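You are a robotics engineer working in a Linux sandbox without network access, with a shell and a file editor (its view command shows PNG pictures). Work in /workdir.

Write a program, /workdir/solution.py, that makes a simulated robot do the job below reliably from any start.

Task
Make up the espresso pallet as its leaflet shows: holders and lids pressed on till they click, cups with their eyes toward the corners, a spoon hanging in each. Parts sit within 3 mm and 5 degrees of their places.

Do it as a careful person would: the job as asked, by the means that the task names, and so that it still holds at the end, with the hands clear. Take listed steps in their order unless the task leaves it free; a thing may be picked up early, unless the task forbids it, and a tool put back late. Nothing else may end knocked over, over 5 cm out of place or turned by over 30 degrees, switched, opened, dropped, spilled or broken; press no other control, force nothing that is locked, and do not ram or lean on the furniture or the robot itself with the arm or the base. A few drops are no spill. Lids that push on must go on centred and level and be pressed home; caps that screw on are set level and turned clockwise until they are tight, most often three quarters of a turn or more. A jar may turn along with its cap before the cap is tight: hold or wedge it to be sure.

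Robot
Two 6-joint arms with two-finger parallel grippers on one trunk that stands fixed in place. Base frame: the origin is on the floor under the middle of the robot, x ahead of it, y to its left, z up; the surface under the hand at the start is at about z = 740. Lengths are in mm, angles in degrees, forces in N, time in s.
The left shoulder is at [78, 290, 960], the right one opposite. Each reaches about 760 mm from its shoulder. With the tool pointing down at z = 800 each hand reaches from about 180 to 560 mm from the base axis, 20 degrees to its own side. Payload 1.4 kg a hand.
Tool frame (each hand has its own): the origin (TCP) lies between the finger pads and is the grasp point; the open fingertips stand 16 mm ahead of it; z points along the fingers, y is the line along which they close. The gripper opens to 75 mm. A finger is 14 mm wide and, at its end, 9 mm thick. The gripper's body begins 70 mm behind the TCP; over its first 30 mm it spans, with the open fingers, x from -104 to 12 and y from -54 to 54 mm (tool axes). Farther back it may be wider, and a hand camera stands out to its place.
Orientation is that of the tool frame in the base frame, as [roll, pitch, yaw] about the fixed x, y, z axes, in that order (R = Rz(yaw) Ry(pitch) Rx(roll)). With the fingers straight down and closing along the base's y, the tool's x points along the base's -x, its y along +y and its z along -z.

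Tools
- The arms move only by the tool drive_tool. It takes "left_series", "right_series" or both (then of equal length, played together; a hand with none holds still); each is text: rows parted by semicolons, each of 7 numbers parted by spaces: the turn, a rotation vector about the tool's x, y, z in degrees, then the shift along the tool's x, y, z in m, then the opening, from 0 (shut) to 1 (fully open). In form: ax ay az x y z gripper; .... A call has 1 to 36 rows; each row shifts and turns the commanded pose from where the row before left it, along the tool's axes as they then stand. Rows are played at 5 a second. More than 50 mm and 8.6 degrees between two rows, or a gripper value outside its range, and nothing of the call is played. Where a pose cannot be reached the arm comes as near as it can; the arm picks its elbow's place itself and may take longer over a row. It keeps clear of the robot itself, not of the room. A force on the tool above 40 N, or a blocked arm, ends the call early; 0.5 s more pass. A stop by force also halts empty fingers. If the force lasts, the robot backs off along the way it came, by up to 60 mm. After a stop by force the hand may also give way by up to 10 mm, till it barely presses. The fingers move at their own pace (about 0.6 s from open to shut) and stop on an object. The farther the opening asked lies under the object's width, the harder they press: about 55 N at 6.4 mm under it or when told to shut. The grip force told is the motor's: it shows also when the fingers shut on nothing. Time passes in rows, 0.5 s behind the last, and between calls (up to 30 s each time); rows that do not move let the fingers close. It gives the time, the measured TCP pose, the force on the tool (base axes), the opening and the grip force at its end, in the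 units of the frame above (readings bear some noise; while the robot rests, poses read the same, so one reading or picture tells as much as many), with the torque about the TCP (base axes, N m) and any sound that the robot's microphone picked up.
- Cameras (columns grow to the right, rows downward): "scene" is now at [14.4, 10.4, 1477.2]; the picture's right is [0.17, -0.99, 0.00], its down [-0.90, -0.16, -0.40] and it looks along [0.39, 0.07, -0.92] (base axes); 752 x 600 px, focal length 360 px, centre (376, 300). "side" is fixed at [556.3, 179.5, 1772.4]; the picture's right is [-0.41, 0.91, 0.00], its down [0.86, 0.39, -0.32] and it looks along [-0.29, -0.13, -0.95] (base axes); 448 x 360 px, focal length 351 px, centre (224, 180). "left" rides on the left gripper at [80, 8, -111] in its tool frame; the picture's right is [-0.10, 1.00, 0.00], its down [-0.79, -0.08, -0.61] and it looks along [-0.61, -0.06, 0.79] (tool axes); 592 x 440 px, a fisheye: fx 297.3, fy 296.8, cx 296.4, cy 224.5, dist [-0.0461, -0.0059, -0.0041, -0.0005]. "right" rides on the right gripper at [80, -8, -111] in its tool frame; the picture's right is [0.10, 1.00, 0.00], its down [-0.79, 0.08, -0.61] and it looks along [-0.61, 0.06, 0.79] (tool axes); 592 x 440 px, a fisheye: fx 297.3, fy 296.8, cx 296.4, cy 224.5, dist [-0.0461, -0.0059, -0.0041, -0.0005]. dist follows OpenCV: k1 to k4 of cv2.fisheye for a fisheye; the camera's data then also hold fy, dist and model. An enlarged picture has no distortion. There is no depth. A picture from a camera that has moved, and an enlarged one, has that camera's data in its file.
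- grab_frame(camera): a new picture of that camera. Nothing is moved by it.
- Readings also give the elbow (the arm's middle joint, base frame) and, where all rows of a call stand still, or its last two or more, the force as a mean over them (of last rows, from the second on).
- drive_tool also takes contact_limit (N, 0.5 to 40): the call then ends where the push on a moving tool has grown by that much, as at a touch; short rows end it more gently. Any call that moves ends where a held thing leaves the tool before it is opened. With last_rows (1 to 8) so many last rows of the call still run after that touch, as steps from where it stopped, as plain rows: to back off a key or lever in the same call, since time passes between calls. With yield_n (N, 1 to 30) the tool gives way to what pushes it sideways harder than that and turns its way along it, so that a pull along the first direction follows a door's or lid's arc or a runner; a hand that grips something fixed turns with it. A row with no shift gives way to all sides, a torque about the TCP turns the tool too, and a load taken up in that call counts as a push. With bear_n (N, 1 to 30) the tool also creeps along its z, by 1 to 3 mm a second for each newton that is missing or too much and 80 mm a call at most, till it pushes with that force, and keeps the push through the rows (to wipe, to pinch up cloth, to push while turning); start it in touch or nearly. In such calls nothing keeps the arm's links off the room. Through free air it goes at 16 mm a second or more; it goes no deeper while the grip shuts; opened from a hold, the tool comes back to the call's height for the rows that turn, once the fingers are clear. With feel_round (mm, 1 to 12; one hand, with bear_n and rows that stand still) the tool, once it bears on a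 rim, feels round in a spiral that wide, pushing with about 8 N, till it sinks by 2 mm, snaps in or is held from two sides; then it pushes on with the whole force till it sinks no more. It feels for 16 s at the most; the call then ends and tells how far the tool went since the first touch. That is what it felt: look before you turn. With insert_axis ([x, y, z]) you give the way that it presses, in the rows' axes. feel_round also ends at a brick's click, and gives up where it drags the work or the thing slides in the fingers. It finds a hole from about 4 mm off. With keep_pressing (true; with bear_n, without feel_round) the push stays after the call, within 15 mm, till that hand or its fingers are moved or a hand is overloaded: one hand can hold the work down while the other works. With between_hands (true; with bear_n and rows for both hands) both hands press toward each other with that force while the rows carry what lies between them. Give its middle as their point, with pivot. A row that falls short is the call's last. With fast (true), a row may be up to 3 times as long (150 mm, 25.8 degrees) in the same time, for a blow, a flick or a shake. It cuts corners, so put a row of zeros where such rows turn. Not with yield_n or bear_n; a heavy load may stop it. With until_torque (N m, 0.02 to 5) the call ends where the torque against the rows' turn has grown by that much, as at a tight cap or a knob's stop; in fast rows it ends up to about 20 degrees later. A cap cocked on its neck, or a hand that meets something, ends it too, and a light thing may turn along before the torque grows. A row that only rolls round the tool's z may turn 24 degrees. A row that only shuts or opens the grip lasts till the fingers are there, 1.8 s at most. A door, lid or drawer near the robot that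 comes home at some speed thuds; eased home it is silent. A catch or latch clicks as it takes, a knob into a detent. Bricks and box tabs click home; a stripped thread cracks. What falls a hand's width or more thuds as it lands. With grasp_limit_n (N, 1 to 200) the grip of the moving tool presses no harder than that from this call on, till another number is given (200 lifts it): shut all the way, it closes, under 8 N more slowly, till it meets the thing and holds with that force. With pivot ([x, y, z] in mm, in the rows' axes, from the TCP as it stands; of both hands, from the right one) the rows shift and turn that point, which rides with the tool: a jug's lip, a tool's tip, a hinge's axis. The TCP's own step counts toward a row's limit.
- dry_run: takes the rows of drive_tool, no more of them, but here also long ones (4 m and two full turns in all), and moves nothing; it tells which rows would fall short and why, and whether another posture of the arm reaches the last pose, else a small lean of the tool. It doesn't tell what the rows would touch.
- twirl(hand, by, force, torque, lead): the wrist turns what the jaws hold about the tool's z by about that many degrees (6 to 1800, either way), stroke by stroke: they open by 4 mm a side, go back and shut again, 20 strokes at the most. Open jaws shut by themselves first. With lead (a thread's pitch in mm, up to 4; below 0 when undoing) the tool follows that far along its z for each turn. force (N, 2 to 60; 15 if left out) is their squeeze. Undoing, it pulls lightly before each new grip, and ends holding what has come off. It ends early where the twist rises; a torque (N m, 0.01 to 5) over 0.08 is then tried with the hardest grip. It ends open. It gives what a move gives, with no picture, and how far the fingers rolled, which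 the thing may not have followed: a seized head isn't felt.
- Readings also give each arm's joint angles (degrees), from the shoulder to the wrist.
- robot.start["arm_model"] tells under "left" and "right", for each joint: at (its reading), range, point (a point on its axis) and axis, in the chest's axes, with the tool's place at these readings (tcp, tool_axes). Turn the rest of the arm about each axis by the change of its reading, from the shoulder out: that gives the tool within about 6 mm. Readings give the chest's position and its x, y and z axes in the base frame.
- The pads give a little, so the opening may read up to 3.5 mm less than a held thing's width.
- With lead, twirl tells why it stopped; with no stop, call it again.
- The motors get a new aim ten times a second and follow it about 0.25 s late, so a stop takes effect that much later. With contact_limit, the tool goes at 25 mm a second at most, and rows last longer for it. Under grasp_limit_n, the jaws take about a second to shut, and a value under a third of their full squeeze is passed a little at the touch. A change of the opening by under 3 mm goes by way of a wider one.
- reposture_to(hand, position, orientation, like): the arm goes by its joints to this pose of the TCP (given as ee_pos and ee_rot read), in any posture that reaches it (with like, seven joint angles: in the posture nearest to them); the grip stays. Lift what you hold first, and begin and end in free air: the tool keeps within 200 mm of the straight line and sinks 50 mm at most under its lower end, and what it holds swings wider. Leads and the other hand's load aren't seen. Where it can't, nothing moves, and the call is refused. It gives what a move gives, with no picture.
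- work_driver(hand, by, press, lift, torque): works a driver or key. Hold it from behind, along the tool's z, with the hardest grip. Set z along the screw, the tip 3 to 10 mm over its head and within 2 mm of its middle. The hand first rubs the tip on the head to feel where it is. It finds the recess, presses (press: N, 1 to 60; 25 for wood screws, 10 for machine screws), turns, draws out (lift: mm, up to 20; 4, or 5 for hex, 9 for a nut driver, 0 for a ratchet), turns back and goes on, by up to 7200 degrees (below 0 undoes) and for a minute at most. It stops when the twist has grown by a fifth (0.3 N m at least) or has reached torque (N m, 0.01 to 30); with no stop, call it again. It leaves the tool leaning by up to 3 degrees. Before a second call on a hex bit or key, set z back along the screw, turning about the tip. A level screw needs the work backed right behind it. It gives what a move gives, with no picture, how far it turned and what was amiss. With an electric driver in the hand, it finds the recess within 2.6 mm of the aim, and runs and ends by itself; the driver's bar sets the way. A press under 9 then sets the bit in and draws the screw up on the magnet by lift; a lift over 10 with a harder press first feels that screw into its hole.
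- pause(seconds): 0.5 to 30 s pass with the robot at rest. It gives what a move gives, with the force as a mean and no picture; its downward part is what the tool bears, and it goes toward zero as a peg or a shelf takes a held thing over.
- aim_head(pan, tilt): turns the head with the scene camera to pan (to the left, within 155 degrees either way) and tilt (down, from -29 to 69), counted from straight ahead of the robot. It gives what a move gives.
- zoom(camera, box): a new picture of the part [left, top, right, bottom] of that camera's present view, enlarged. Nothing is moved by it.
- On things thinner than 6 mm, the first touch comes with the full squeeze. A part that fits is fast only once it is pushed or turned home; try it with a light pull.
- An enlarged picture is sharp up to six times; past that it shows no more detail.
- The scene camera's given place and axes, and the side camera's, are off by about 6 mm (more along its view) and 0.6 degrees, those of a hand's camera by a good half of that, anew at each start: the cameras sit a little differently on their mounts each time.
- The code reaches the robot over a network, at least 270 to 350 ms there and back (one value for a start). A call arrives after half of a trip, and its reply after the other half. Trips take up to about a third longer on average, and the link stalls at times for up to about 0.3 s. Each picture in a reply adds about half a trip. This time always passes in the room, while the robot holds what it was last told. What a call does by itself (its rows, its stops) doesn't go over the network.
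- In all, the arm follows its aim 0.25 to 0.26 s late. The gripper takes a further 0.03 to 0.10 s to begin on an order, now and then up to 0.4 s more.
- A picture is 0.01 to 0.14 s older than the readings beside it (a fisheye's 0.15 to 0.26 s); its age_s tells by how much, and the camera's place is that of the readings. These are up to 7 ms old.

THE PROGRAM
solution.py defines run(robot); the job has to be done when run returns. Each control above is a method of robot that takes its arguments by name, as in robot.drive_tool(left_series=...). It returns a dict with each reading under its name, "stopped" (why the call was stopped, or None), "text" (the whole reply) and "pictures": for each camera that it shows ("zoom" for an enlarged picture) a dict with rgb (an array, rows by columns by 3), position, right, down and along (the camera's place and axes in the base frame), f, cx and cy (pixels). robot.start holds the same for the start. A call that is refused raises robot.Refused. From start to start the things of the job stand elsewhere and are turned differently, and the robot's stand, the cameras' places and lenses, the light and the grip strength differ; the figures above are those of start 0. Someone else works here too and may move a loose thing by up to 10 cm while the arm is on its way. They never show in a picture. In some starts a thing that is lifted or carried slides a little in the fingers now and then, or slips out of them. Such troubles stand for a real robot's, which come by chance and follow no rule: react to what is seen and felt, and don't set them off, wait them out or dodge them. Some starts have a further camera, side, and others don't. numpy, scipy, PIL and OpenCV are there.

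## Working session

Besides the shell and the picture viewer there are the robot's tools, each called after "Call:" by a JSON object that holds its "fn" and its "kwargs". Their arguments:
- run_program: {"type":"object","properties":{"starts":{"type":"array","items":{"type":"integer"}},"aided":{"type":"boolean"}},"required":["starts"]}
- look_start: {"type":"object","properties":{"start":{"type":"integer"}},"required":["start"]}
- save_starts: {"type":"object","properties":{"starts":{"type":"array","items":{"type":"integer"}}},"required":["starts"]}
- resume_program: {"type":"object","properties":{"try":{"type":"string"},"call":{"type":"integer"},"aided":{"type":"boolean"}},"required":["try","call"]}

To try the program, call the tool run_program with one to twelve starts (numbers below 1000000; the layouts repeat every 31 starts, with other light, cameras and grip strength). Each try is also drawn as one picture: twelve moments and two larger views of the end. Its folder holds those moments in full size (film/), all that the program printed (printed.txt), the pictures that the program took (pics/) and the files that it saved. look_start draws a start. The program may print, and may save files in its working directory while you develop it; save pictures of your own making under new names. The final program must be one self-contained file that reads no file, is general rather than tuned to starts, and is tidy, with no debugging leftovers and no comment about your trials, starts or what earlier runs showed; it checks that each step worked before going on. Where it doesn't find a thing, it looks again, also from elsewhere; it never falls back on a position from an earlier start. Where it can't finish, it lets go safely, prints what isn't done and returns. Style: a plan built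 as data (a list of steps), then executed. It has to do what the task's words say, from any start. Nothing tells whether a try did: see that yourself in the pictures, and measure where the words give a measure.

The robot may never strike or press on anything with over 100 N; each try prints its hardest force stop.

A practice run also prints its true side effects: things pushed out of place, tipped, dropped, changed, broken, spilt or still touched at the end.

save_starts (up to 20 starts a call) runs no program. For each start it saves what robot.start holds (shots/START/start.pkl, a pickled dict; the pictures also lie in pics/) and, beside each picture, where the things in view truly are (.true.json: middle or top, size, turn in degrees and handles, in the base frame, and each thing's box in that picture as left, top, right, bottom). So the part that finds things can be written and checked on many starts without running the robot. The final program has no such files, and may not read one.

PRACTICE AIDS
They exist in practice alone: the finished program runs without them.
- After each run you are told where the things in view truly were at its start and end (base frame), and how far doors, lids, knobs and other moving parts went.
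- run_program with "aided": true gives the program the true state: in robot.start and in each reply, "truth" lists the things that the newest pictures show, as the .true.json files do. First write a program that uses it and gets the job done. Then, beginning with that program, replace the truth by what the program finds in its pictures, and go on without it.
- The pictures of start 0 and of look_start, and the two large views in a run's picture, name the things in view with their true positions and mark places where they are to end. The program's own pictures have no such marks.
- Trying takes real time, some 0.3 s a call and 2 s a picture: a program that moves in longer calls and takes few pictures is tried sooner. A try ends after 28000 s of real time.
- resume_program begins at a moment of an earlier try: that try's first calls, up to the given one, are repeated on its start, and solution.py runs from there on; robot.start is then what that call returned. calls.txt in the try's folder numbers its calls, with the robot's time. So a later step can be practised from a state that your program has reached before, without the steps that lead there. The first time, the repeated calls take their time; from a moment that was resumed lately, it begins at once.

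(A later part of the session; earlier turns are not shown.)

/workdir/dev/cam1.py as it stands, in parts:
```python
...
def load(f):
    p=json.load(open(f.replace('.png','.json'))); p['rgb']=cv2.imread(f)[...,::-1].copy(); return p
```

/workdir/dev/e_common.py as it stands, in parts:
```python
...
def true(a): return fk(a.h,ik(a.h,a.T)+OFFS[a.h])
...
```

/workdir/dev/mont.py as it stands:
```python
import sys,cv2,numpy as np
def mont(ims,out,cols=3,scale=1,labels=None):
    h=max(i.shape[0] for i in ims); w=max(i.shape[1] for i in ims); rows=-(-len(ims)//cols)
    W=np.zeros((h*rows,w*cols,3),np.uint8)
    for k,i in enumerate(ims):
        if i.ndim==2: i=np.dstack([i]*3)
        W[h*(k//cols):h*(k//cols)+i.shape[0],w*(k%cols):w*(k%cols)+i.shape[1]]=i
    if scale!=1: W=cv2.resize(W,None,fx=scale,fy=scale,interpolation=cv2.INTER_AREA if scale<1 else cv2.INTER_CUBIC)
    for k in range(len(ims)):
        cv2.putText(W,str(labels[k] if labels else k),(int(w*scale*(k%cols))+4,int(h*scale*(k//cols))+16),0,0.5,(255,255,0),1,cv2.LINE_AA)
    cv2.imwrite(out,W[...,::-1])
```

```bash
cd /workdir; ls; ls src dev runs; cat src/a_geom.py src/b_vision.py
```

```text
dev
pics
runs
shots
solution.py
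src
start0
dev:
an1.py
an2.py
cam0.py
cam1.py
cup.pkl
e1.py
e2.py
e3.py
e_common.py
holder.pkl
kin0.py
lib.py
lid.pkl
mont.py
mv0.py
pl1.py
sh1.py
sh2.py
sh3.py
shape.py

runs:
002_start2
003_start2
004_start0
004_start8
005_start8
006_start8
007_start8

src:
a_geom.py
b_vision.py
c_parts.py
d_arm.py
"""Makes up the espresso pallet: holders, cups, lids and spoons, in the leaflet's order.

Parts are found by fitting their outlines to the pictures. Every grasp and every placing is
aimed with the hand's own camera from close by, and is checked before the next step begins.
Lengths are in mm, angles in degrees, poses are 4 x 4 matrices in the base frame.
"""
import itertools
import math
from dataclasses import dataclass, field

import cv2
import numpy as np
from scipy.optimize import least_squares
from scipy.spatial import ConvexHull

cv2.setNumThreads(1)
inv = np.linalg.inv
norm = np.linalg.norm


class Trouble(Exception):
    """A step did not work as it should."""


# ---------------------------------------------------------------- poses

def shift(x=0.0, y=0.0, z=0.0):
    pose = np.eye(4)
    pose[:3, 3] = x, y, z
    return pose


def turn(axis, degrees):
    """A turn about the x (0), y (1) or z (2) axis."""
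    c, s = math.cos(math.radians(degrees)), math.sin(math.radians(degrees))
    i, j = (axis + 1) % 3, (axis + 2) % 3
    pose = np.eye(4)
    pose[i, i], pose[i, j], pose[j, i], pose[j, j] = c, -s, s, c
    return pose


def standing(x, y, z, yaw=0.0):
    return shift(x, y, z) @ turn(2, yaw)


def from_twist(twist):
    """The pose made of a shift and a rotation vector."""
    pose = shift(*twist[:3])
    pose[:3, :3] = cv2.Rodrigues(np.radians(np.array(twist[3:6], float)))[0]
    return pose


def to_twist(pose):
    r = pose[:3, :3]
    sines = np.array([r[2, 1] - r[1, 2], r[0, 2] - r[2, 0], r[1, 0] - r[0, 1]]) / 2
    angle = math.atan2(norm(sines), (np.trace(r) - 1) / 2)
    vector = cv2.Rodrigues(r.copy())[0].ravel() if angle > 3 else sines / np.sinc(angle / math.pi)
    return np.r_[pose[:3, 3], np.degrees(vector)]


def between(a, b, share):
    pose = a @ from_twist(to_twist(inv(a) @ b) * share)
    pose[:3, 3] = a[:3, 3] + share * (b[:3, 3] - a[:3, 3])
    return pose


def apply(pose, points):
    return np.asarray(points, float) @ pose[:3, :3].T + pose[:3, 3]


def unit(vectors):
    return vectors / (norm(vectors, axis=-1, keepdims=True) + 1e-12)


def wrap(angle, period=360.0):
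    return (angle + period / 2) % period - period / 2


def bearing(vector):
    return math.degrees(math.atan2(vector[1], vector[0]))


def yaw_of(pose):
    return bearing(pose[:3, 0])


def tilt_of(pose):
    return math.degrees(math.acos(np.clip(pose[2, 2], -1, 1)))


def apart(a, b):
    """The level distance between two poses."""
    return norm(a[:2, 3] - b[:2, 3])


def raised(pose, height):
    return shift(z=height) @ pose


# ---------------------------------------------------------------- pictures and outline fitting

class Solid:
    """A convex piece of a thing, or a flat mark on it.

    `cue` tells how its outline shows (see Picture.contrast); None gives no outline.
    Pieces of one `blend` run into each other unseen. `step` spaces the outline's samples.
    """

    def __init__(self, points, cue=None, blend=None, step=2.0, flat=False):
        self.points = np.asarray(points, float)
        self.cue, self.blend, self.step = cue, blend, step
        self.middle = self.points.mean(0)
        self.radius = norm(self.points - self.middle, axis=1).max()
        self.planes = None
        if not flat:
            planes = ConvexHull(self.points[::1 + len(self.points) // 130 * 2]).equations
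            self.planes = planes[np.unique(planes.round(2), axis=0, return_index=True)[1]]

    def outline(self, eye):
        """Points along the outline seen from `eye`, and the outline's direction at each."""
        view = unit(self.middle - eye)
        across = unit(np.cross(view, np.eye(3)[np.argmin(abs(view))]))
        rays = self.points - eye
        flat = rays @ np.c_[across, np.cross(view, across)] * norm(self.middle - eye)
        flat /= np.maximum(rays @ view, 1.0)[:, None]
        ring = cv2.convexHull(flat.astype(np.float32), returnPoints=False).ravel()
        ring = np.r_[ring, ring[0]]
        run = np.r_[0, np.cumsum(norm(np.diff(flat[ring], axis=0), axis=1))]
        count = max(6, int(run[-1] / self.step))
        at = (np.arange(count) + 0.5) * run[-1] / count
        k = np.clip(np.searchsorted(run, at) - 1, 0, len(ring) - 2)
        sides = self.points[ring[k + 1]] - self.points[ring[k]]
        share = (at - run[k]) / (run[k + 1] - run[k] + 1e-9)
        return self.points[ring[k]] + sides * share[:, None], unit(sides)

    def crossing(self, eye, points, margin):
        """How far toward each point (1 = at it) the ray from `eye` enters; inf for a miss."""
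        rays = points - eye
        entry = np.full(len(points), np.inf)
        near = norm(np.cross(unit(rays), self.middle - eye), axis=1) < self.radius + margin + 1
        if near.any():
            slope = rays[near] @ self.planes[:, :3].T + 1e-12
            t = (margin - self.planes[:, 3] - self.planes[:, :3] @ eye) / slope
            first, last = np.where(slope < 0, t, 0).max(1), np.where(slope > 0, t, np.inf).min(1)
            entry[near] = np.where(first < last, first, np.inf)
        return entry

    def distance(self, points):
        return (points @ self.planes[:, :3].T + self.planes[:, 3]).max(1)


def lathe(profile, x=0.0, y=0.0, count=61):
    """Points on a round body; the profile lists (radius, height)."""
    angles = np.arange(count) * 2 * math.pi / count
    return np.vstack([np.c_[x + r * np.cos(angles), y + r * np.sin(angles), np.full(count, z)]
                      for r, z in profile])


def box(xs, ys, zs):
    return np.array(list(itertools.product(xs, ys, zs)), float)


def placed(solids, pose=np.eye(4)):
    return [(solid, pose) for solid in solids]


CUES = ('green', 'not green', 'blue', 'dark', 'light', 'any')


@dataclass
class Fit:
    """A pose found in a picture. `score` is the share of the outline in view that matched."""
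    pose: np.ndarray
    score: float = 0.0
    matched: int = 0
    spread: np.ndarray = field(default_factory=lambda: np.full(6, np.inf))
    weight: np.ndarray = None


class Picture:
    """A picture with its lens; `pose` is where the camera is taken to be."""

    def __init__(self, data):
        self.image = cv2.GaussianBlur(np.asarray(data['rgb'], np.float32), (0, 0), 0.7)
        self.size = np.array(self.image.shape[1::-1])
        self.focal = np.array([data['f'], data.get('fy', data['f'])])
        self.centre = np.array([data['cx'], data['cy']]) - 0.5
        self.dist = data['dist'] if data.get('model') == 'fisheye' else None
        u, _, v = np.linalg.svd(np.array([data['right'], data['down'], data['along']], float).T)
        self.pose = shift(*data['position'])
        self.pose[:3, :3] = u @ v

    def bent(self, angle):
        return 1 + sum(k * angle ** (2 * i + 2) for i, k in enumerate(self.dist))

    def project(self, points):
        local = apply(inv(self.pose), points)
        if self.dist is None:
            scale = 1 / np.maximum(local[..., 2], 1e-3)
        else:
            radius = norm(local[..., :2], axis=-1) + 1e-9
            angle = np.minimum(np.arctan2(radius, local[..., 2]), 1.4)
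            scale = angle * self.bent(angle) / radius
        return local[..., :2] * scale[..., None] * self.focal + self.centre

    def on_level(self, pixels, z):
        """Where the pixels' rays meet the level plane at height z."""
        flat = (np.asarray(pixels, float) - self.centre) / self.focal
        if self.dist is not None:
            angle = radius = norm(flat, axis=-1, keepdims=True) + 1e-9
            for _ in range(8):
                angle = radius / self.bent(angle)
            flat = flat * np.tan(angle) / radius
        rays = np.concatenate([flat, np.ones_like(flat[..., :1])], -1) @ self.pose[:3, :3].T
        return self.pose[:3, 3] + rays * (z - self.pose[2, 3]) / np.minimum(rays[..., 2:], -1e-3)

    def shows(self, pixels, margin=3):
        inside = ((pixels > margin) & (pixels < self.size - 1 - margin)).all(-1)
        if self.dist is not None:
            inside &= norm(pixels - self.centre, axis=-1) < 0.96 * self.focal[0]
        return inside

    def scale_at(self, point):
        """Pixels to the mm."""
        return self.focal[0] / norm(point - self.pose[:3, 3])

    def sample(self, pixels):
        grid = np.ascontiguousarray(pixels, np.float32).reshape(-1, pixels.shape[-2], 2)
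        colours = [cv2.remap(self.image, grid[i:i + 30000], None, cv2.INTER_LINEAR,
                             borderMode=cv2.BORDER_REPLICATE) for i in range(0, len(grid), 30000)]
        return np.concatenate(colours).reshape(pixels.shape[:-1] + (3,))

    @staticmethod
    def green(colours):
        r, g, b = np.moveaxis(colours, -1, 0)
        return (g - np.maximum(r, b)) / (g + 15)

    @staticmethod
    def blue(colours):
        return (colours[..., 2] - colours[..., 0]) / (colours[..., 2] + 15)

    def contrast(self, inner, outer, cues):
        """From 0 to 1: how well the colours on an outline's two sides suit its cue."""
        light = (inner - outer).sum(-1) / (np.maximum(inner.sum(-1), outer.sum(-1)) + 45)
        green = self.green(inner) - self.green(outer)
        blue = self.blue(inner) - self.blue(outer)
        either = np.maximum(abs(light) / 0.1, abs(blue) / 0.25)
        return np.choose(cues, [green / 0.2, -green / 0.2, blue / 0.3, -light / 0.2, light / 0.1,
                                either]).clip(0, 1)

    def outline(self, model, pose, hiders=()):
        """The model's outline in view, in its own frame: points, directions, insides, cues."""
        eye = apply(inv(pose), self.pose[:3, 3])
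        parts = []
        for index, (solid, at) in enumerate(model):
            if solid.cue:
                points, along = solid.outline(apply(inv(at), eye))
                same = [*apply(at, solid.middle), CUES.index(solid.cue), index]
                parts.append(np.c_[apply(at, points), along @ at[:3, :3].T, [same] * len(points)])
        rows = np.vstack(parts)
        rows = rows[self.shows(self.project(apply(pose, rows[:, :3])))]
        points, owners = rows[:, :3], rows[:, 10].astype(int)
        seen = np.ones(len(rows), bool)
        front = 1 - 1 / norm(points - eye, axis=1)
        for index, (solid, at) in enumerate(model):
            if solid.planes is not None:
                entry = solid.crossing(apply(inv(at), eye), apply(inv(at), points), -0.15)
                blends = np.array([s.blend is not None and s.blend == solid.blend for s, _ in model])
                seen &= (owners == index) | ~(entry < np.where(blends[owners], np.inf, front))
        for solid, at in hiders:
            if solid.planes is not None:
                local = inv(at) @ pose
                seen &= solid.crossing(apply(local, eye), apply(local, points), 1.5) > 1
        return points[seen], rows[seen, 3:6], rows[seen, 6:9], rows[seen, 9].astype(int)

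    def normals(self, pose, points, along, insides):
        """The outline's pixels and its outward normals there."""
        pixels = self.project(apply(pose, points))
        normals = unit(self.project(apply(pose, points + 0.2 * along)) - pixels)[:, ::-1] * [1, -1]
        outward = np.sum(normals * (pixels - self.project(apply(pose, insides))), 1)
        return pixels, normals * np.where(outward < 0, -1, 1)[:, None]

    def scan(self, model, pose, offsets, hiders=(), gap=1.5):
        """How well the outline fits with the model shifted by each offset (base axes)."""
        points, along, insides, cues = self.outline(model, pose, hiders)
        if len(points) < 8:
            return np.zeros(len(offsets))
        keep = np.unique(np.linspace(0, len(points) - 1, 110).astype(int))
        normals = self.normals(pose, points[keep], along[keep], insides[keep])[1] * gap
        scores = []
        for i in range(0, len(offsets), 500):
            pixels = self.project(apply(pose, points[keep]) + offsets[i:i + 500, None])
            fits = self.contrast(self.sample(pixels - normals), self.sample(pixels + normals),
                                 cues[keep])
            scores.append((fits * self.shows(pixels)).mean(1))
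        return np.concatenate(scores)

    def edges(self, pixels, normals, cues, reach):
        """Along each normal: how far off the best edge lies, and how clear it is."""
        steps = np.arange(-round(2 * reach) - 5, round(2 * reach) + 6) / 2
        colours = self.sample(pixels[:, None] + normals[:, None] * steps[:, None])
        slope = norm(colours[:, 2:] - colours[:, :-2], axis=-1)[:, 2:-2]
        middle = slope[:, 1:-1]
        suits = self.contrast(colours[:, :-8], colours[:, 8:], cues[:, None])
        peaks = (middle >= slope[:, :-2]) & (middle >= slope[:, 2:])
        clear = peaks * suits * middle / (middle + 8)
        best = np.argmax(clear / (1 + 0.6 * (steps[4:-4] / reach) ** 2), 1)
        rows = np.arange(len(best))
        a, b, c = (slope[rows, best + i] for i in range(3))
        return steps[4:-4][best] + (0.25 * (a - c) / (a - 2 * b + c - 1e-6)).clip(-0.3, 0.3), \
            clear[rows, best]

    def fit(self, model, guess, doubt, hiders=(), reach=4.0):
        """The pose near `guess` at which the model's outline lies on the picture's edges.

        `doubt` gives the guess's uncertainty along and about the base axes.
        """
        twist, prior = np.zeros(6), np.diag(1 / np.square(np.array(doubt, float)))
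        scale = self.scale_at(guess[:3, 3])

        def pose_at(t):
            return shift(*guess[:3, 3]) @ from_twist(t) @ shift(*-guess[:3, 3]) @ guess

        last = max(2.0, 0.6 * scale)
        for width in np.geomspace(max(reach * scale, last), last, 4):
            pose = pose_at(twist)
            points, along, insides, cues = self.outline(model, pose, hiders)
            if len(points) < 12:
                return Fit(guess)
            pixels, normals = self.normals(pose, points, along, insides)
            gaps, clear = self.edges(pixels, normals, cues, width)
            slopes = np.stack([np.sum((self.project(apply(pose_at(twist + d), points)) - pixels)
                                      * normals, 1) / 0.01 for d in np.eye(6) * 0.01], 1)
            step = np.zeros(6)
            for soft in np.geomspace(width / 2, max(0.4, width / 6), 6):
                weights = clear * (clear > 0.15) / (1 + ((gaps - slopes @ step) / soft) ** 2) ** 2
                weight = slopes.T * weights @ slopes / (3 * soft) ** 2
                pull = slopes.T * weights @ gaps / (3 * soft) ** 2
                step = np.linalg.solve(weight + prior, pull - prior @ twist)
            twist = twist + step
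        good = (clear > 0.15) & (abs(gaps - slopes @ step) < max(1.0, 0.35 * scale))
        return Fit(pose_at(twist), good.mean(), good.sum(),
                   np.sqrt(np.diag(inv(weight + prior))), weight)
```

```bash
cd /workdir; cat src/c_parts.py src/d_arm.py dev/lib.py
```

```text
# ---------------------------------------------------------------- the parts' shapes
# A part's frame lies in the middle of its underside, x toward its eye or tab. A spoon's
# lies in the middle of its bowl, x across the bowl's flat. The plate's lies on its top.

TABLE = 740.0
PLATE_TOP = TABLE + 25.0
STUD = 43.0                         # from the plate's middle lines
HOLDER_FLOOR = 4.0
LID_SEAT = 68.0                     # a lid's lower edge over the cup's foot
EYE = shift(36.2, 0, 63.8)          # the mouth of the slot, in the cup's frame
HANG = 13.0                         # a hanging bowl's middle over the slot's mouth
SPOON_TIP = 67.5                    # under the bowl's middle
RACK_SLOTS = [shift(0, y, 62.0 + HANG) for y in (-57, -19, 19, 57)]
SIGNS = list(itertools.product((1, -1), repeat=2))

HOLDER_RING = placed([Solid(lathe([(28.3, 0), (28.3, 11.2)]), 'green', 'holder')])
PRONG = Solid(np.r_[box((22, 28.3), (-2.9, 2.9), (11,)), box((22.5,), (-2.9, 2.9), (19.8,)),
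                    box((24.8, 27), (-2.9, 2.9), (24.6,))], 'green', 'holder', 1.5)
PRONGS = [(PRONG, turn(2, 90 * k)) for k in range(4)]

CUP_BODY = placed([
    Solid(lathe([(19.4, 3), (23.5, 52.7)]), 'blue'),
    Solid(lathe([(24.45, 52.7), (25.4, 63.8)]), 'any', step=3),
    Solid(lathe([(24.4, 63.8), (25.5, 78)]), 'any', step=3),
    Solid(lathe([(23.9, 78.1)]), 'dark', flat=True)])
CUP_EYE = placed([
    Solid(np.r_[box((22, 40.8), (-7.8, 7.8), (52, 63.8)), box((41.8,), (-6.8, 6.8), (52, 63.8))],
          'any', step=1.2),
    Solid(box((33.9, 38.5), (-4.7, 4.7), (63.9,)), 'dark', step=0.8, flat=True)])

LID_BODY = placed([Solid(lathe([(29, 0), (29, 11), (27.5, 12.3)]), 'blue', 'lid'),
                   Solid(lathe([(25.6, 11), (25.6, 14.5)]), 'blue', 'lid')])
LID_TAB = placed([Solid(np.r_[lathe([(2, 15.3)], 0, 3.5, 9), lathe([(2, 15.3)], 0, -3.5, 9),
                              lathe([(5.5, 15.3)], 16, 0, 21)], 'light', step=1, flat=True)])

BOWL = Solid(np.vstack([lathe([(math.cos(a), math.sin(a))], count=16)
                        for a in np.linspace(-1.45, 1.45, 19)]) * [2.5, 9.9, 15.1],
             'any', 'spoon', 1.2)
HANDLE = Solid(np.vstack([box((-0.8, 0.8), (-w, w), (z,)) for w, z in
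                          ((1.8, -14), (3.2, -54), (2.9, -61), (0.6, -SPOON_TIP))]),
               'any', 'spoon', 1.2)

RACK_FRAME = placed([
    Solid(box((-10.5, 10.5), (-76, 76), (50, 62)), 'any', step=5),
    Solid(box((-16, 16), (-82, 82), (0, 5.5)), 'any', step=5),
    Solid(box((-31, 31), (-70, 70), (0, 3.5)), 'dark', step=5),
    *(Solid(box((-12, 12), (76 * s, 81.5 * s), (5.5, 62)), 'any', step=5) for s in (1, -1))])

PLATE_SHEET = placed([Solid(box((-85, 85), (-85, 85), (-2.5, 0)), 'any', step=4)])
STUD_HEAD = Solid(lathe([(5, 0), (5, 4), (3.5, 6)], count=24), 'any', step=1.5)
SCREW_HEAD = Solid(lathe([(3.5, 0), (3.3, 1.5)], count=16), 'any', step=2)
PLATE_HEADS = [(head, shift(i * at, j * at)) for i, j in SIGNS
               for head, at in ((STUD_HEAD, STUD), (SCREW_HEAD, 73))]


@dataclass
class Kind:
    """What parts of one sort have in common."""
    name: str
    body: list                      # the pieces that show where it is
    marks: list                     # the pieces that show how it is turned
    period: float                   # the turn after which it looks the same
    bulk: list                      # plain shapes round it, to keep clear of
    middle: float = 0.0             # the height to look at
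    width: float = 0.0              # across the grip

    @property
    def model(self):
        return self.body + self.marks


HOLDER = Kind('holder', HOLDER_RING, PRONGS, 90,
              placed([Solid(lathe([(28.5, 0), (28.5, 25)], count=20))]), 8, 56.6)
CUP = Kind('cup', CUP_BODY, CUP_EYE, 360,
           placed([Solid(lathe([(19.5, 0), (25.6, 60), (25.6, 78)], count=20)), CUP_EYE[0][0]]),
           50, 51)
LID = Kind('lid', LID_BODY, LID_TAB, 360,
           placed([Solid(lathe([(29, 0), (29, 12), (25.6, 15.5)], count=20))]), 8, 58)
SPOON = Kind('spoon', placed([BOWL, HANDLE]), [], 180, placed([BOWL, HANDLE]), -20, 20)
RACK = Kind('rack', RACK_FRAME, [], 180, RACK_FRAME, 45)
PLATE = Kind('plate', PLATE_SHEET + PLATE_HEADS, [], 90,
             placed([Solid(box((-85, 85), (-85, 85), (-25, 0)))]) + PLATE_HEADS[::2])


@dataclass(eq=False)
class Part:
    kind: Kind
    pose: np.ndarray
    base: 'Part' = None             # what it sits on, if not on the table
    done: bool = False

    @property
    def middle(self):
        return apply(self.pose, [0, 0, self.kind.middle])

    def pieces(self, solids, frame=np.eye(4)):
        """The solids as they lie in the given frame."""
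        pose = inv(frame) @ self.pose
        return [(solid, pose @ at) for solid, at in solids]


def clearance(points, solids, enough=25.0):
    """The least distance from the points to the solids and to the table."""
    least = min(enough, points[:, 2].min() - TABLE)
    for solid, at in solids:
        near = points[norm(points - apply(at, solid.middle), axis=1) < solid.radius + enough]
        if len(near):
            least = min(least, solid.distance((near - at[:3, 3]) @ at[:3, :3]).min())
    return least


# ---------------------------------------------------------------- the arms

SIDES = {'left': 1, 'right': -1}
SHOULDER = np.array([60.0, 300.0, 960.0])
UPPER_ARM, FOREARM, BEND, WRIST = 264.0, 252.24, 13.76, 74.0
WRIST_TO_TCP = np.array([44.2, 0.0, 166.3])
JOINT_RANGES = np.array([[-148, 173], [-88, 118], [BEND + 9, 175], [-88, 88], [2, 178], [-118, 118]])
DOWN = np.diag([-1.0, 1.0, -1.0, 1.0])
CAMERA_AT = np.array([80.0, 0.0, -111.0])
FULL_OPENING = 75.0
FINGER = [(16, -4.5, 6.5, 2.6), (2, -16.2, 7.3, 4.4), (-15, -27.2, 8.7, 6.8),
          (-40, -44, 9.5, 16.6), (-72, -80, 11, 24)]            # z, least x, most x, thickness
PALM = Solid(box((-104, 12), (-58, 58), (-105, -68)))


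def finger_pieces(side):
    rings = [box((x0, x1), (-0.4 * side, (t - 0.4) * side), (z,)) for z, x0, x1, t in FINGER]
    return [Solid(np.r_[a, b], 'dark' if a[0, 2] > -20 else None, 'finger', 1.5)
            for a, b in zip(rings, rings[1:])]


FINGERS = {side: finger_pieces(side) for side in (1, -1)}
FINGER_SKIN = np.vstack([
    box(np.linspace(min(-7, np.interp(-z, [-16, 15, 72], [-4.5, -30, -85])), 7 + (16 - z) / 18, 6),
        (0, np.interp(-z, [-16, 15, 72], [8, 9, 22])), (z,)) for z in np.arange(16, -72, -7.0)])
HAND_SKIN = np.vstack([
    box(np.linspace(-104, 12, 9), np.linspace(-56, 56, 9), (-70, -100)),
    lathe([(45, z) for z in range(-120, -260, -25)], -44, 0, 14),
    CAMERA_AT + box((-20, 0, 20), (-26, -9, 9, 26), (-25, -5, 15)),
    box((25, 45), (-15, 15), (-115, -140))])


def hand_model(opening):
    return [(solid, shift(y=side * opening / 2)) for side in FINGERS for solid in FINGERS[side]] \
        + placed([PALM])


def hand_skin(opening):
    """Points all over the hand, in the tool's frame."""
    finger = FINGER_SKIN + [0, opening / 2, 0]
    return np.vstack([finger, finger * [1, -1, 1], HAND_SKIN])


def hand_pose(point, heading=0.0, pitch=0.0):
    """Fingers down, the camera looking toward `heading`; `pitch` points the fingers ahead."""
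    return standing(*point, heading) @ turn(1, -pitch) @ DOWN


def forward(side, q):
    return (standing(*SHOULDER * [1, side, 1], -side * q[0]) @ shift(x=20) @ turn(1, q[1])
            @ shift(z=UPPER_ARM) @ turn(1, q[2] - BEND) @ shift(z=FOREARM) @ turn(1, q[3] + BEND)
            @ shift(z=WRIST) @ turn(0, side * (90 - q[4])) @ turn(2, -side * q[5])
            @ shift(*WRIST_TO_TCP))


def inverse(side, pose):
    """The joint angles for a pose of the tool; the elbow is straight where it is too far."""
    x, y, z = pose[:3, 3] - pose[:3, :3] @ WRIST_TO_TCP - SHOULDER * [1, side, 1]
    swing = math.atan2(y, x)
    ahead = math.cos(swing) * pose[0, :3] + math.sin(swing) * pose[1, :3]
    aside = math.cos(swing) * pose[1, :3] - math.sin(swing) * pose[0, :3]
    dip = math.atan2(ahead[2], pose[2, 2]) % (2 * math.pi)
    out, up = math.hypot(x, y) - 20 - WRIST * math.sin(dip), z - WRIST * math.cos(dip)
    cosine = (out ** 2 + up ** 2 - UPPER_ARM ** 2 - FOREARM ** 2) / (2 * UPPER_ARM * FOREARM)
    elbow = math.acos(max(-1, min(1, cosine)))
    shoulder = math.atan2(out, up) - math.atan2(FOREARM * math.sin(elbow),
                                                UPPER_ARM + FOREARM * math.cos(elbow))
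    return np.degrees([-side * swing, shoulder, elbow, dip - shoulder - elbow,
                       side * math.asin(max(-1, min(1, aside[2]))),
                       -side * math.atan2(aside[0], aside[1])]) + [0, 0, BEND, -BEND, 90, 0]


def joint_room(q):
    return np.minimum(q - JOINT_RANGES[:, 0], JOINT_RANGES[:, 1] - q).min()


class Arm:
    """One arm. Poses are true ones: the readings are put right by what calibration found."""

    def __init__(self, robot, name):
        self.robot, self.name, self.side = robot, name, SIDES[name]
        self.errors = np.zeros(12)          # joint offsets, shift of the base, turn of the camera
        self.take(robot.start)
        self.aim = self.read
        self.opening = self.width
        self.lens = Picture(robot.start['pictures'][name])
        self.given_mount = inv(self.read) @ self.lens.pose
        self.mount_shift = np.zeros(3)
        self.load, self.grip = None, None   # the held part, and its pose in the tool's frame

    def take(self, reply):
        roll, pitch, yaw = reply[self.name + '_ee_rot']
        self.read = standing(*reply[self.name + '_ee_pos'], yaw) @ turn(1, pitch) @ turn(0, roll)
        self.width = reply[self.name + '_grip_width']
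        self.reply = reply

    def corrected(self, read, errors):
        nominal = inverse(self.side, read)
        return (shift(*errors[6:9]) @ forward(self.side, nominal + errors[:6])
                @ inv(forward(self.side, nominal)) @ read)

    def mount(self, errors):
        return shift(*self.mount_shift) @ self.given_mount @ from_twist([0, 0, 0, *errors[9:]])

    @property
    def pose(self):
        return self.corrected(self.read, self.errors)

    def joints(self, pose):
        return inverse(self.side, shift(*-self.errors[6:9]) @ pose) - self.errors[:6]

    def as_read(self, pose):
        guess = forward(self.side, self.joints(pose))
        return guess @ inv(self.corrected(guess, self.errors)) @ pose

    def pose_of(self, q):
        return shift(*self.errors[6:9]) @ forward(self.side, q + self.errors[:6])

    def room(self, pose):
        """Degrees left to the nearest end of a joint; below 0 the pose is out of reach."""
        q = self.joints(pose)
        return min(joint_room(q), q[2] + self.errors[2] - JOINT_RANGES[2, 0])

    def series(self, aims, mm, degrees):
        """The rows that lead through the aims."""
        rows, last = [], self.aim
        for aim in aims:
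            whole, start = to_twist(inv(last) @ aim), last
            count = max(1, math.ceil(max(norm(whole[:3]) / mm, norm(whole[3:]) / degrees)))
            for i in range(1, count + 1):
                then = between(start, aim, i / count)
                step, last = to_twist(inv(last) @ then), then
                numbers = [*step[3:], *step[:3] / 1000, min(1, self.opening / FULL_OPENING)]
                rows.append(' '.join(f'{number:.6f}' for number in numbers))
        return rows

    def drive(self, aims, mm=45.0, degrees=8.0, **options):
        """Plays a motion. Returns why it ended early, or None."""
        rows = self.series(aims, mm, degrees)
        self.aim = aims[-1]
        for i in range(0, len(rows), 36):
            self.take(self.robot.drive_tool(
                **{self.name + '_series': ';'.join(rows[i:i + 36])}, **options))
            reason = self.reply['stopped'] or ('out of reach' in self.reply['text'] and 'no reach')
            if reason or 'bear_n' in options:
                self.aim = self.read
            if reason:
                return reason
        return None

    def follow(self, poses, mm=45.0, degrees=8.0):
        """Goes through free air and comes to rest."""
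        aims = [self.as_read(pose) for pose in poses]
        reason = self.drive(aims + aims[-1:], mm, degrees)
        if reason:
            raise Trouble(f'the {self.name} arm was stopped: {reason}')

    def aim_for(self, pose):
        """The aim that brings the tool to a pose near by, given how it now trails."""
        return self.as_read(pose) @ inv(self.read) @ self.aim

    def settle(self, pose, within=1.0, tries=3, mm=12.0):
        """Goes to a pose near by, and makes up for what the soft joints leave undone."""
        for _ in range(tries):
            miss = to_twist(inv(self.pose) @ pose)
            if norm(miss[:3]) < within and norm(miss[3:]) < within:
                break
            reason = self.drive([self.aim_for(pose)] * 2, mm, 4.0)
            if reason:
                raise Trouble(f'the {self.name} arm was stopped: {reason}')

    def set_opening(self, opening, **options):
        self.opening = opening
        return self.drive([self.aim], **options)

    def hiders(self):
        """The hand, as it stands in the camera's way."""
        pose = self.pose
        return [(solid, pose @ at) for solid, at in hand_model(self.width)]

    def look(self, points=None, size=0.0):
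        """A picture of the hand's camera: all of it, or enlarged round the points."""
        if points is None:
            data = self.robot.grab_frame(camera=self.name)['pictures'][self.name]
        else:
            self.lens.pose = self.pose @ self.mount(self.errors)
            data = self.robot.zoom(camera=self.name,
                                   box=frame_round(self.lens, points, size))['pictures']['zoom']
        picture = Picture(data)
        self.read = picture.pose @ inv(self.given_mount)
        picture.pose = self.pose @ self.mount(self.errors)
        return picture


def frame_round(picture, points, size):
    """The square of the picture that shows the points with `size` mm to spare."""
    points = np.atleast_2d(points)
    pixels = picture.project(points)
    half = np.ptp(pixels, axis=0).max() / 2 + size * picture.scale_at(points.mean(0))
    half = np.clip(half, 50, picture.size.min() / 2)
    middle = np.clip((pixels.min(0) + pixels.max(0)) / 2, half, picture.size - half)
    return [int(value) for value in (*(middle - half), *(middle + half))]


import sys,pickle,glob,json,time; sys.path.insert(0,'/workdir/dev')
from mont import mont
for _f in sorted(glob.glob('/workdir/src/[a-z]_*.py')): exec(compile(open(_f).read(),_f,'exec'))
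np.set_printoptions(precision=2,suppress=True,linewidth=170)
def draw(P,model,pose,hiders=(),up=1,im=None,col=(255,0,0),rad=14):
    if im is None: im=cv2.resize(P.image.clip(0,255).astype(np.uint8),None,fx=up,fy=up,interpolation=cv2.INTER_CUBIC)
    pts=P.outline(model,pose,hiders)[0]
    for q in P.project(apply(pose,pts)): cv2.circle(im,tuple(int(round(((v+.5)*up-.5)*16)) for v in q),rad,col,-1,cv2.LINE_AA,4)
    return im
def crop(P,im,X,size,up=1,out=440,flip=True):
    c=(P.project(np.array(X,float))+.5)*up; w=size*P.scale_at(np.array(X,float))*up/2
    M=np.array([[out/2/w,0,out/2-c[0]*out/2/w],[0,out/2/w,out/2-c[1]*out/2/w]]); im=cv2.warpAffine(im,M,(out,out),flags=cv2.INTER_LINEAR)
    return im[::-1,::-1] if flip else im
class Fake:
    def __init__(s,n): s.start=pickle.load(open(f'/workdir/shots/{n}/start.pkl','rb'))
def truth(n):
    seen={}
    for f in glob.glob(f'/workdir/shots/{n}/pics/*.true.json'):
        for t in json.load(open(f))['things']: seen[(t['name'],tuple(t['centre']))]=t
    return list(seen.values())
def loadpic(f):
    p=json.load(open(f.replace('.png','.json'))); p['rgb']=cv2.imread(f)[...,::-1].copy(); return Picture(p)
```

```bash
cd /workdir; cat dev/mont.py dev/e_common.py dev/e3.py dev/pl1.py; ls shots shots/0 shots/0/pics; python3 -c "
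import json;d=json.load(open('shots/0/pics/000_scene.true.json'));print(d.keys())
for t in d['things']: print(t)"
```

```text
import sys,cv2,numpy as np
def mont(ims,out,cols=3,scale=1,labels=None):
    h=max(i.shape[0] for i in ims); w=max(i.shape[1] for i in ims); rows=-(-len(ims)//cols)
    W=np.zeros((h*rows,w*cols,3),np.uint8)
    for k,i in enumerate(ims):
        if i.ndim==2: i=np.dstack([i]*3)
        W[h*(k//cols):h*(k//cols)+i.shape[0],w*(k%cols):w*(k%cols)+i.shape[1]]=i
    if scale!=1: W=cv2.resize(W,None,fx=scale,fy=scale,interpolation=cv2.INTER_AREA if scale<1 else cv2.INTER_CUBIC)
    for k in range(len(ims)):
        cv2.putText(W,str(labels[k] if labels else k),(int(w*scale*(k%cols))+4,int(h*scale*(k//cols))+16),0,0.5,(255,255,0),1,cv2.LINE_AA)
    cv2.imwrite(out,W[...,::-1])
OFFS={'left':np.array([-0.29,0.53,0.1,-0.1,-0.14,-0.94]),'right':np.array([0.47,0.51,0.09,-4.5,1.74,3.05])}
def true(a): return fk(a.h,ik(a.h,a.T)+OFFS[a.h])
def tgo(a,*Ts,fix=1,**k):
    C=[fk(a.h,ik(a.h,T)-OFFS[a.h]) for T in Ts]; r=a.go(*C,**k)
    if 'out of reach' in r['text']: print('SHORT',[l for l in r['text'].split('\n') if 'reach' in l]); a.cmd=a.T.copy()
    for i in range(fix):
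        E=inv(a.T)@C[-1]
        if np.linalg.norm(E[:3,3])>1.5: a.go(a.cmd@E)
def view(target,dist,az,el,pitch):
    d=rz(az)@ry(el)@[1,0,0]; R=tool((0,0,0),az,pitch)[:3,:3]
    return pose(R,np.array(target)-dist*d-R@[80,0,-111])
def snap(a,X,size,tag):
    p=a.robot.start['pictures'][a.h]; M=inv(read(a.robot.start,a.h))@campose(p)
    xc=xf(inv(true(a)@M),X); u=proj(p,xc)[0]; w=size*297/np.linalg.norm(xc)/2
    a.pic(tag,[int(max(0,u[0]-w*1.33)),int(max(0,u[1]-w)),int(min(592,u[0]+w*1.33)),int(min(440,u[1]+w))]); LOG[-1]['true']=true(a)
def run(robot):
    try: main(robot)
    finally: dump()
def main(robot):
    A={h:Arm(robot,h) for h in SIDE}; L,R=A['left'],A['right']
    for h in SIDE: A[h].go(tool((260,470*SIDE[h],1000)))
    def see(a,X,size,az,el,tag,dist=215,off=20):
        T=view(X,dist,az,el,52.4+off-el)
        if not reach(a.h,T): print('no',tag,el,ik(a.h,T)); return
        U=T.copy(); U[2,3]=max(T[2,3],900); V=true(a); V[2,3]=max(V[2,3],900)
        tgo(a,*[W for W in (V,U) if reach(a.h,W)],T,fix=0); snap(a,X,size,f'{tag} {el}')
    H=(517,-304,750)
    see(R,(395,-126,750),75,27,89,'holder',off=28); see(R,H,75,0,45,'holder'); see(R,H,75,0,15,'holder')
    S=(497,-133,790)
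    see(R,S,200,-7,10,'rack',260); snap(R,(500,-114,790),100,'spoon 10'); see(R,S,200,-7,45,'rack',240); snap(R,(500,-114,810),55,'spoon 45')
    see(R,S,200,70,80,'rack',240,28); snap(R,(500,-114,810),55,'spoon 80')
    see(R,(415,207,785),110,75,12,'cup',235); snap(R,(380,213,800),45,'eye')
    see(R,(446,107,765),40,55,14,'stud',215);  snap(R,(403,64,755),230,'plate')
    tgo(R,tool((300,-100,950),30,20),tool((260,-400,1000)),fix=0)
    see(L,(294,315,800),100,0,89,'cup',200,28); snap(L,(305,345,805),45,'eye')
    see(L,(378,305,800),100,0,55,'cup',215)
    see(L,(548,154,750),80,-15,65,'lid',215,25)
    see(L,(505,-76,795),110,-85,25,'spoon',225)
    see(L,(403,64,763),260,-35,80,'plate',260,25); snap(L,(446,21,765),45,'stud')
    see(L,(760,0,850),330,-20,25,'leaflet',330); 
    tgo(L,tool((260,470,1000)),fix=0)
    r=robot.aim_head(pan=0,tilt=45); L.pic('scene',cam='scene')
exec(open('/workdir/dev/lib.py').read())
import kin0
q=np.array([20,30,70,50,70,40.])
for h,s in SIDES.items(): print(abs(forward(s,q)-kin0.fk(h,q)).max(),inverse(s,forward(s,q)))
for n in range(12):
    F=Fake(n); arms=[Arm(F,h) for h in SIDES]; tr=truth(n)
    pl=[t for t in tr if 'plate' in t['name']][0]; P=standing(*pl['centre'][:2],765,wrap(pl['yaw']+10,90)-10)
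    sp=[standing(*t['centre'][:2],815,t['yaw']) for t in tr if 'spoon' in t['name']]
    cups=[P@standing(i*43,j*43,4,bearing([i,j])) for i,j in SIGNS]
    obs=[(s,c@a) for c in cups for s,a in CUP.bulk]+[(s,c@shift(z=68)@a) for c in cups for s,a in LID.bulk]
    def ok(a,T,h,p,lift,drop,obs):
        G=T@hand_pose((0,0,0),h,p)@shift(z=-10)
        if min(a.room(raised(G,drop)),a.room(raised(G,lift)))<3: return False
        return clearance(apply(raised(G,drop),hand_skin(26 if h%180==0 else 12)),obs)>2
    def rng(a,T,hs,lift,drop,obs):
        o=[]
        for h in hs:
            v=[p for p in range(-20,61,5) if ok(a,T,h,p,lift,drop,obs)]
            if v: o.append(f"{'b' if h%180==0 else 'a'}{h}:{v[0]}..{v[-1]}")
        return ' '.join(o)
    print('start',n,'rack R:',[rng(arms[1],T,(0,90,180,270),62,0,[]) for T in (sp[0],sp[-1])])
    for c,nm in zip(cups,('FL','FR','NL','NR')):
        T=c@EYE@shift(z=13); print('   ',nm,'R:',rng(arms[1],T,(0,90,180,270),65,22,obs),'| L:',rng(arms[0],T,(0,90,180,270),65,22,obs))
shots:
0
1
10
11
2
3
4
5
6
7
8
9

shots/0:
pics
start.pkl

shots/0/pics:
000_left.json
000_left.png
000_left.true.json
000_right.json
000_right.png
000_right.true.json
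000_scene.json
000_scene.png
000_scene.true.json
000_side.json
000_side.png
000_side.true.json
dict_keys(['time_s', 'things'])
{'name': 'pallet plate', 'centre': [235.0, 50.0, 756.0], 'size': [170.0, 170.0, 31.0], 'yaw': -85.0, 'tilt': 0, 'foot_top_z': [740.0, 771.0], 'box': [330, 298, 417, 371]}
{'name': 'espresso cup', 'centre': [212.0, 211.0, 779.0], 'size': [68.0, 51.0, 78.0], 'yaw': 21.0, 'tilt': 0, 'foot_top_z': [740.0, 818.0], 'box': [276, 314, 307, 351]}
{'name': 'mocha spoon', 'centre': [488.0, -71.0, 789.0], 'size': [5.0, 20.0, 82.0], 'yaw': 170.0, 'tilt': 0, 'foot_top_z': [748.0, 830.0], 'box': [443, 228, 451, 248]}
{'name': 'espresso cup', 'centre': [242.0, 318.0, 779.0], 'size': [68.0, 51.0, 78.0], 'yaw': -113.0, 'tilt': 0, 'foot_top_z': [740.0, 818.0], 'box': [225, 291, 260, 325]}
{'name': 'mocha spoon', 'centre': [481.0, -108.0, 789.0], 'size': [5.0, 20.0, 82.0], 'yaw': 170.0, 'tilt': 0, 'foot_top_z': [748.0, 830.0], 'box': [464, 233, 470, 242]}
{'name': 'espresso cup', 'centre': [312.0, 217.0, 779.0], 'size': [68.0, 51.0, 78.0], 'yaw': -64.0, 'tilt': 0, 'foot_top_z': [740.0, 818.0], 'box': [283, 272, 319, 307]}
{'name': 'mocha spoon', 'centre': [474.0, -146.0, 789.0], 'size': [5.0, 20.0, 82.0], 'yaw': 170.0, 'tilt': 0, 'foot_top_z': [748.0, 830.0], 'box': [474, 238, 487, 258]}
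{'name': 'espresso cup', 'centre': [433.0, 369.0, 779.0], 'size': [68.0, 51.0, 78.0], 'yaw': -88.0, 'tilt': 0, 'foot_top_z': [740.0, 818.0], 'box': [232, 213, 266, 249]}
{'name': 'mocha spoon', 'centre': [467.0, -183.0, 789.0], 'size': [5.0, 20.0, 82.0], 'yaw': 170.0, 'tilt': 0, 'foot_top_z': [748.0, 830.0], 'box': [490, 246, 505, 263]}
{'name': 'cup holder', 'centre': [217.0, -129.0, 752.0], 'size': [57.0, 57.0, 25.0], 'yaw': -65.0, 'tilt': 0, 'foot_top_z': [740.0, 765.0], 'box': [444, 350, 473, 379]}
{'name': 'espresso lid', 'centre': [517.0, 325.0, 748.0], 'size': [60.0, 58.0, 16.0], 'yaw': -93.0, 'tilt': 0, 'foot_top_z': [740.0, 756.0], 'box': [272, 205, 281, 223]}
{'name': 'cup holder', 'centre': [202.0, -234.0, 752.0], 'size': [57.0, 57.0, 25.0], 'yaw': 125.0, 'tilt': 0, 'foot_top_z': [740.0, 765.0], 'box': [494, 367, 524, 390]}
{'name': 'espresso lid', 'centre': [331.0, 313.0, 748.0], 'size': [60.0, 58.0, 16.0], 'yaw': 75.0, 'tilt': 0, 'foot_top_z': [740.0, 756.0], 'box': [253, 270, 281, 295]}
{'name': 'cup holder', 'centre': [361.0, -155.0, 752.0], 'size': [57.0, 57.0, 25.0], 'yaw': 107.0, 'tilt': 0, 'foot_top_z': [740.0, 765.0], 'box': [462, 289, 490, 316]}
{'name': 'espresso lid', 'centre': [463.0, 123.0, 748.0], 'size': [60.0, 58.0, 16.0], 'yaw': -152.0, 'tilt': 0, 'foot_top_z': [740.0, 756.0], 'box': [352, 234, 373, 258]}
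{'name': 'cup holder', 'centre': [396.0, -278.0, 752.0], 'size': [57.0, 57.0, 25.0], 'yaw': -117.0, 'tilt': 0, 'foot_top_z': [740.0, 765.0], 'box': [518, 286, 547, 311]}
```

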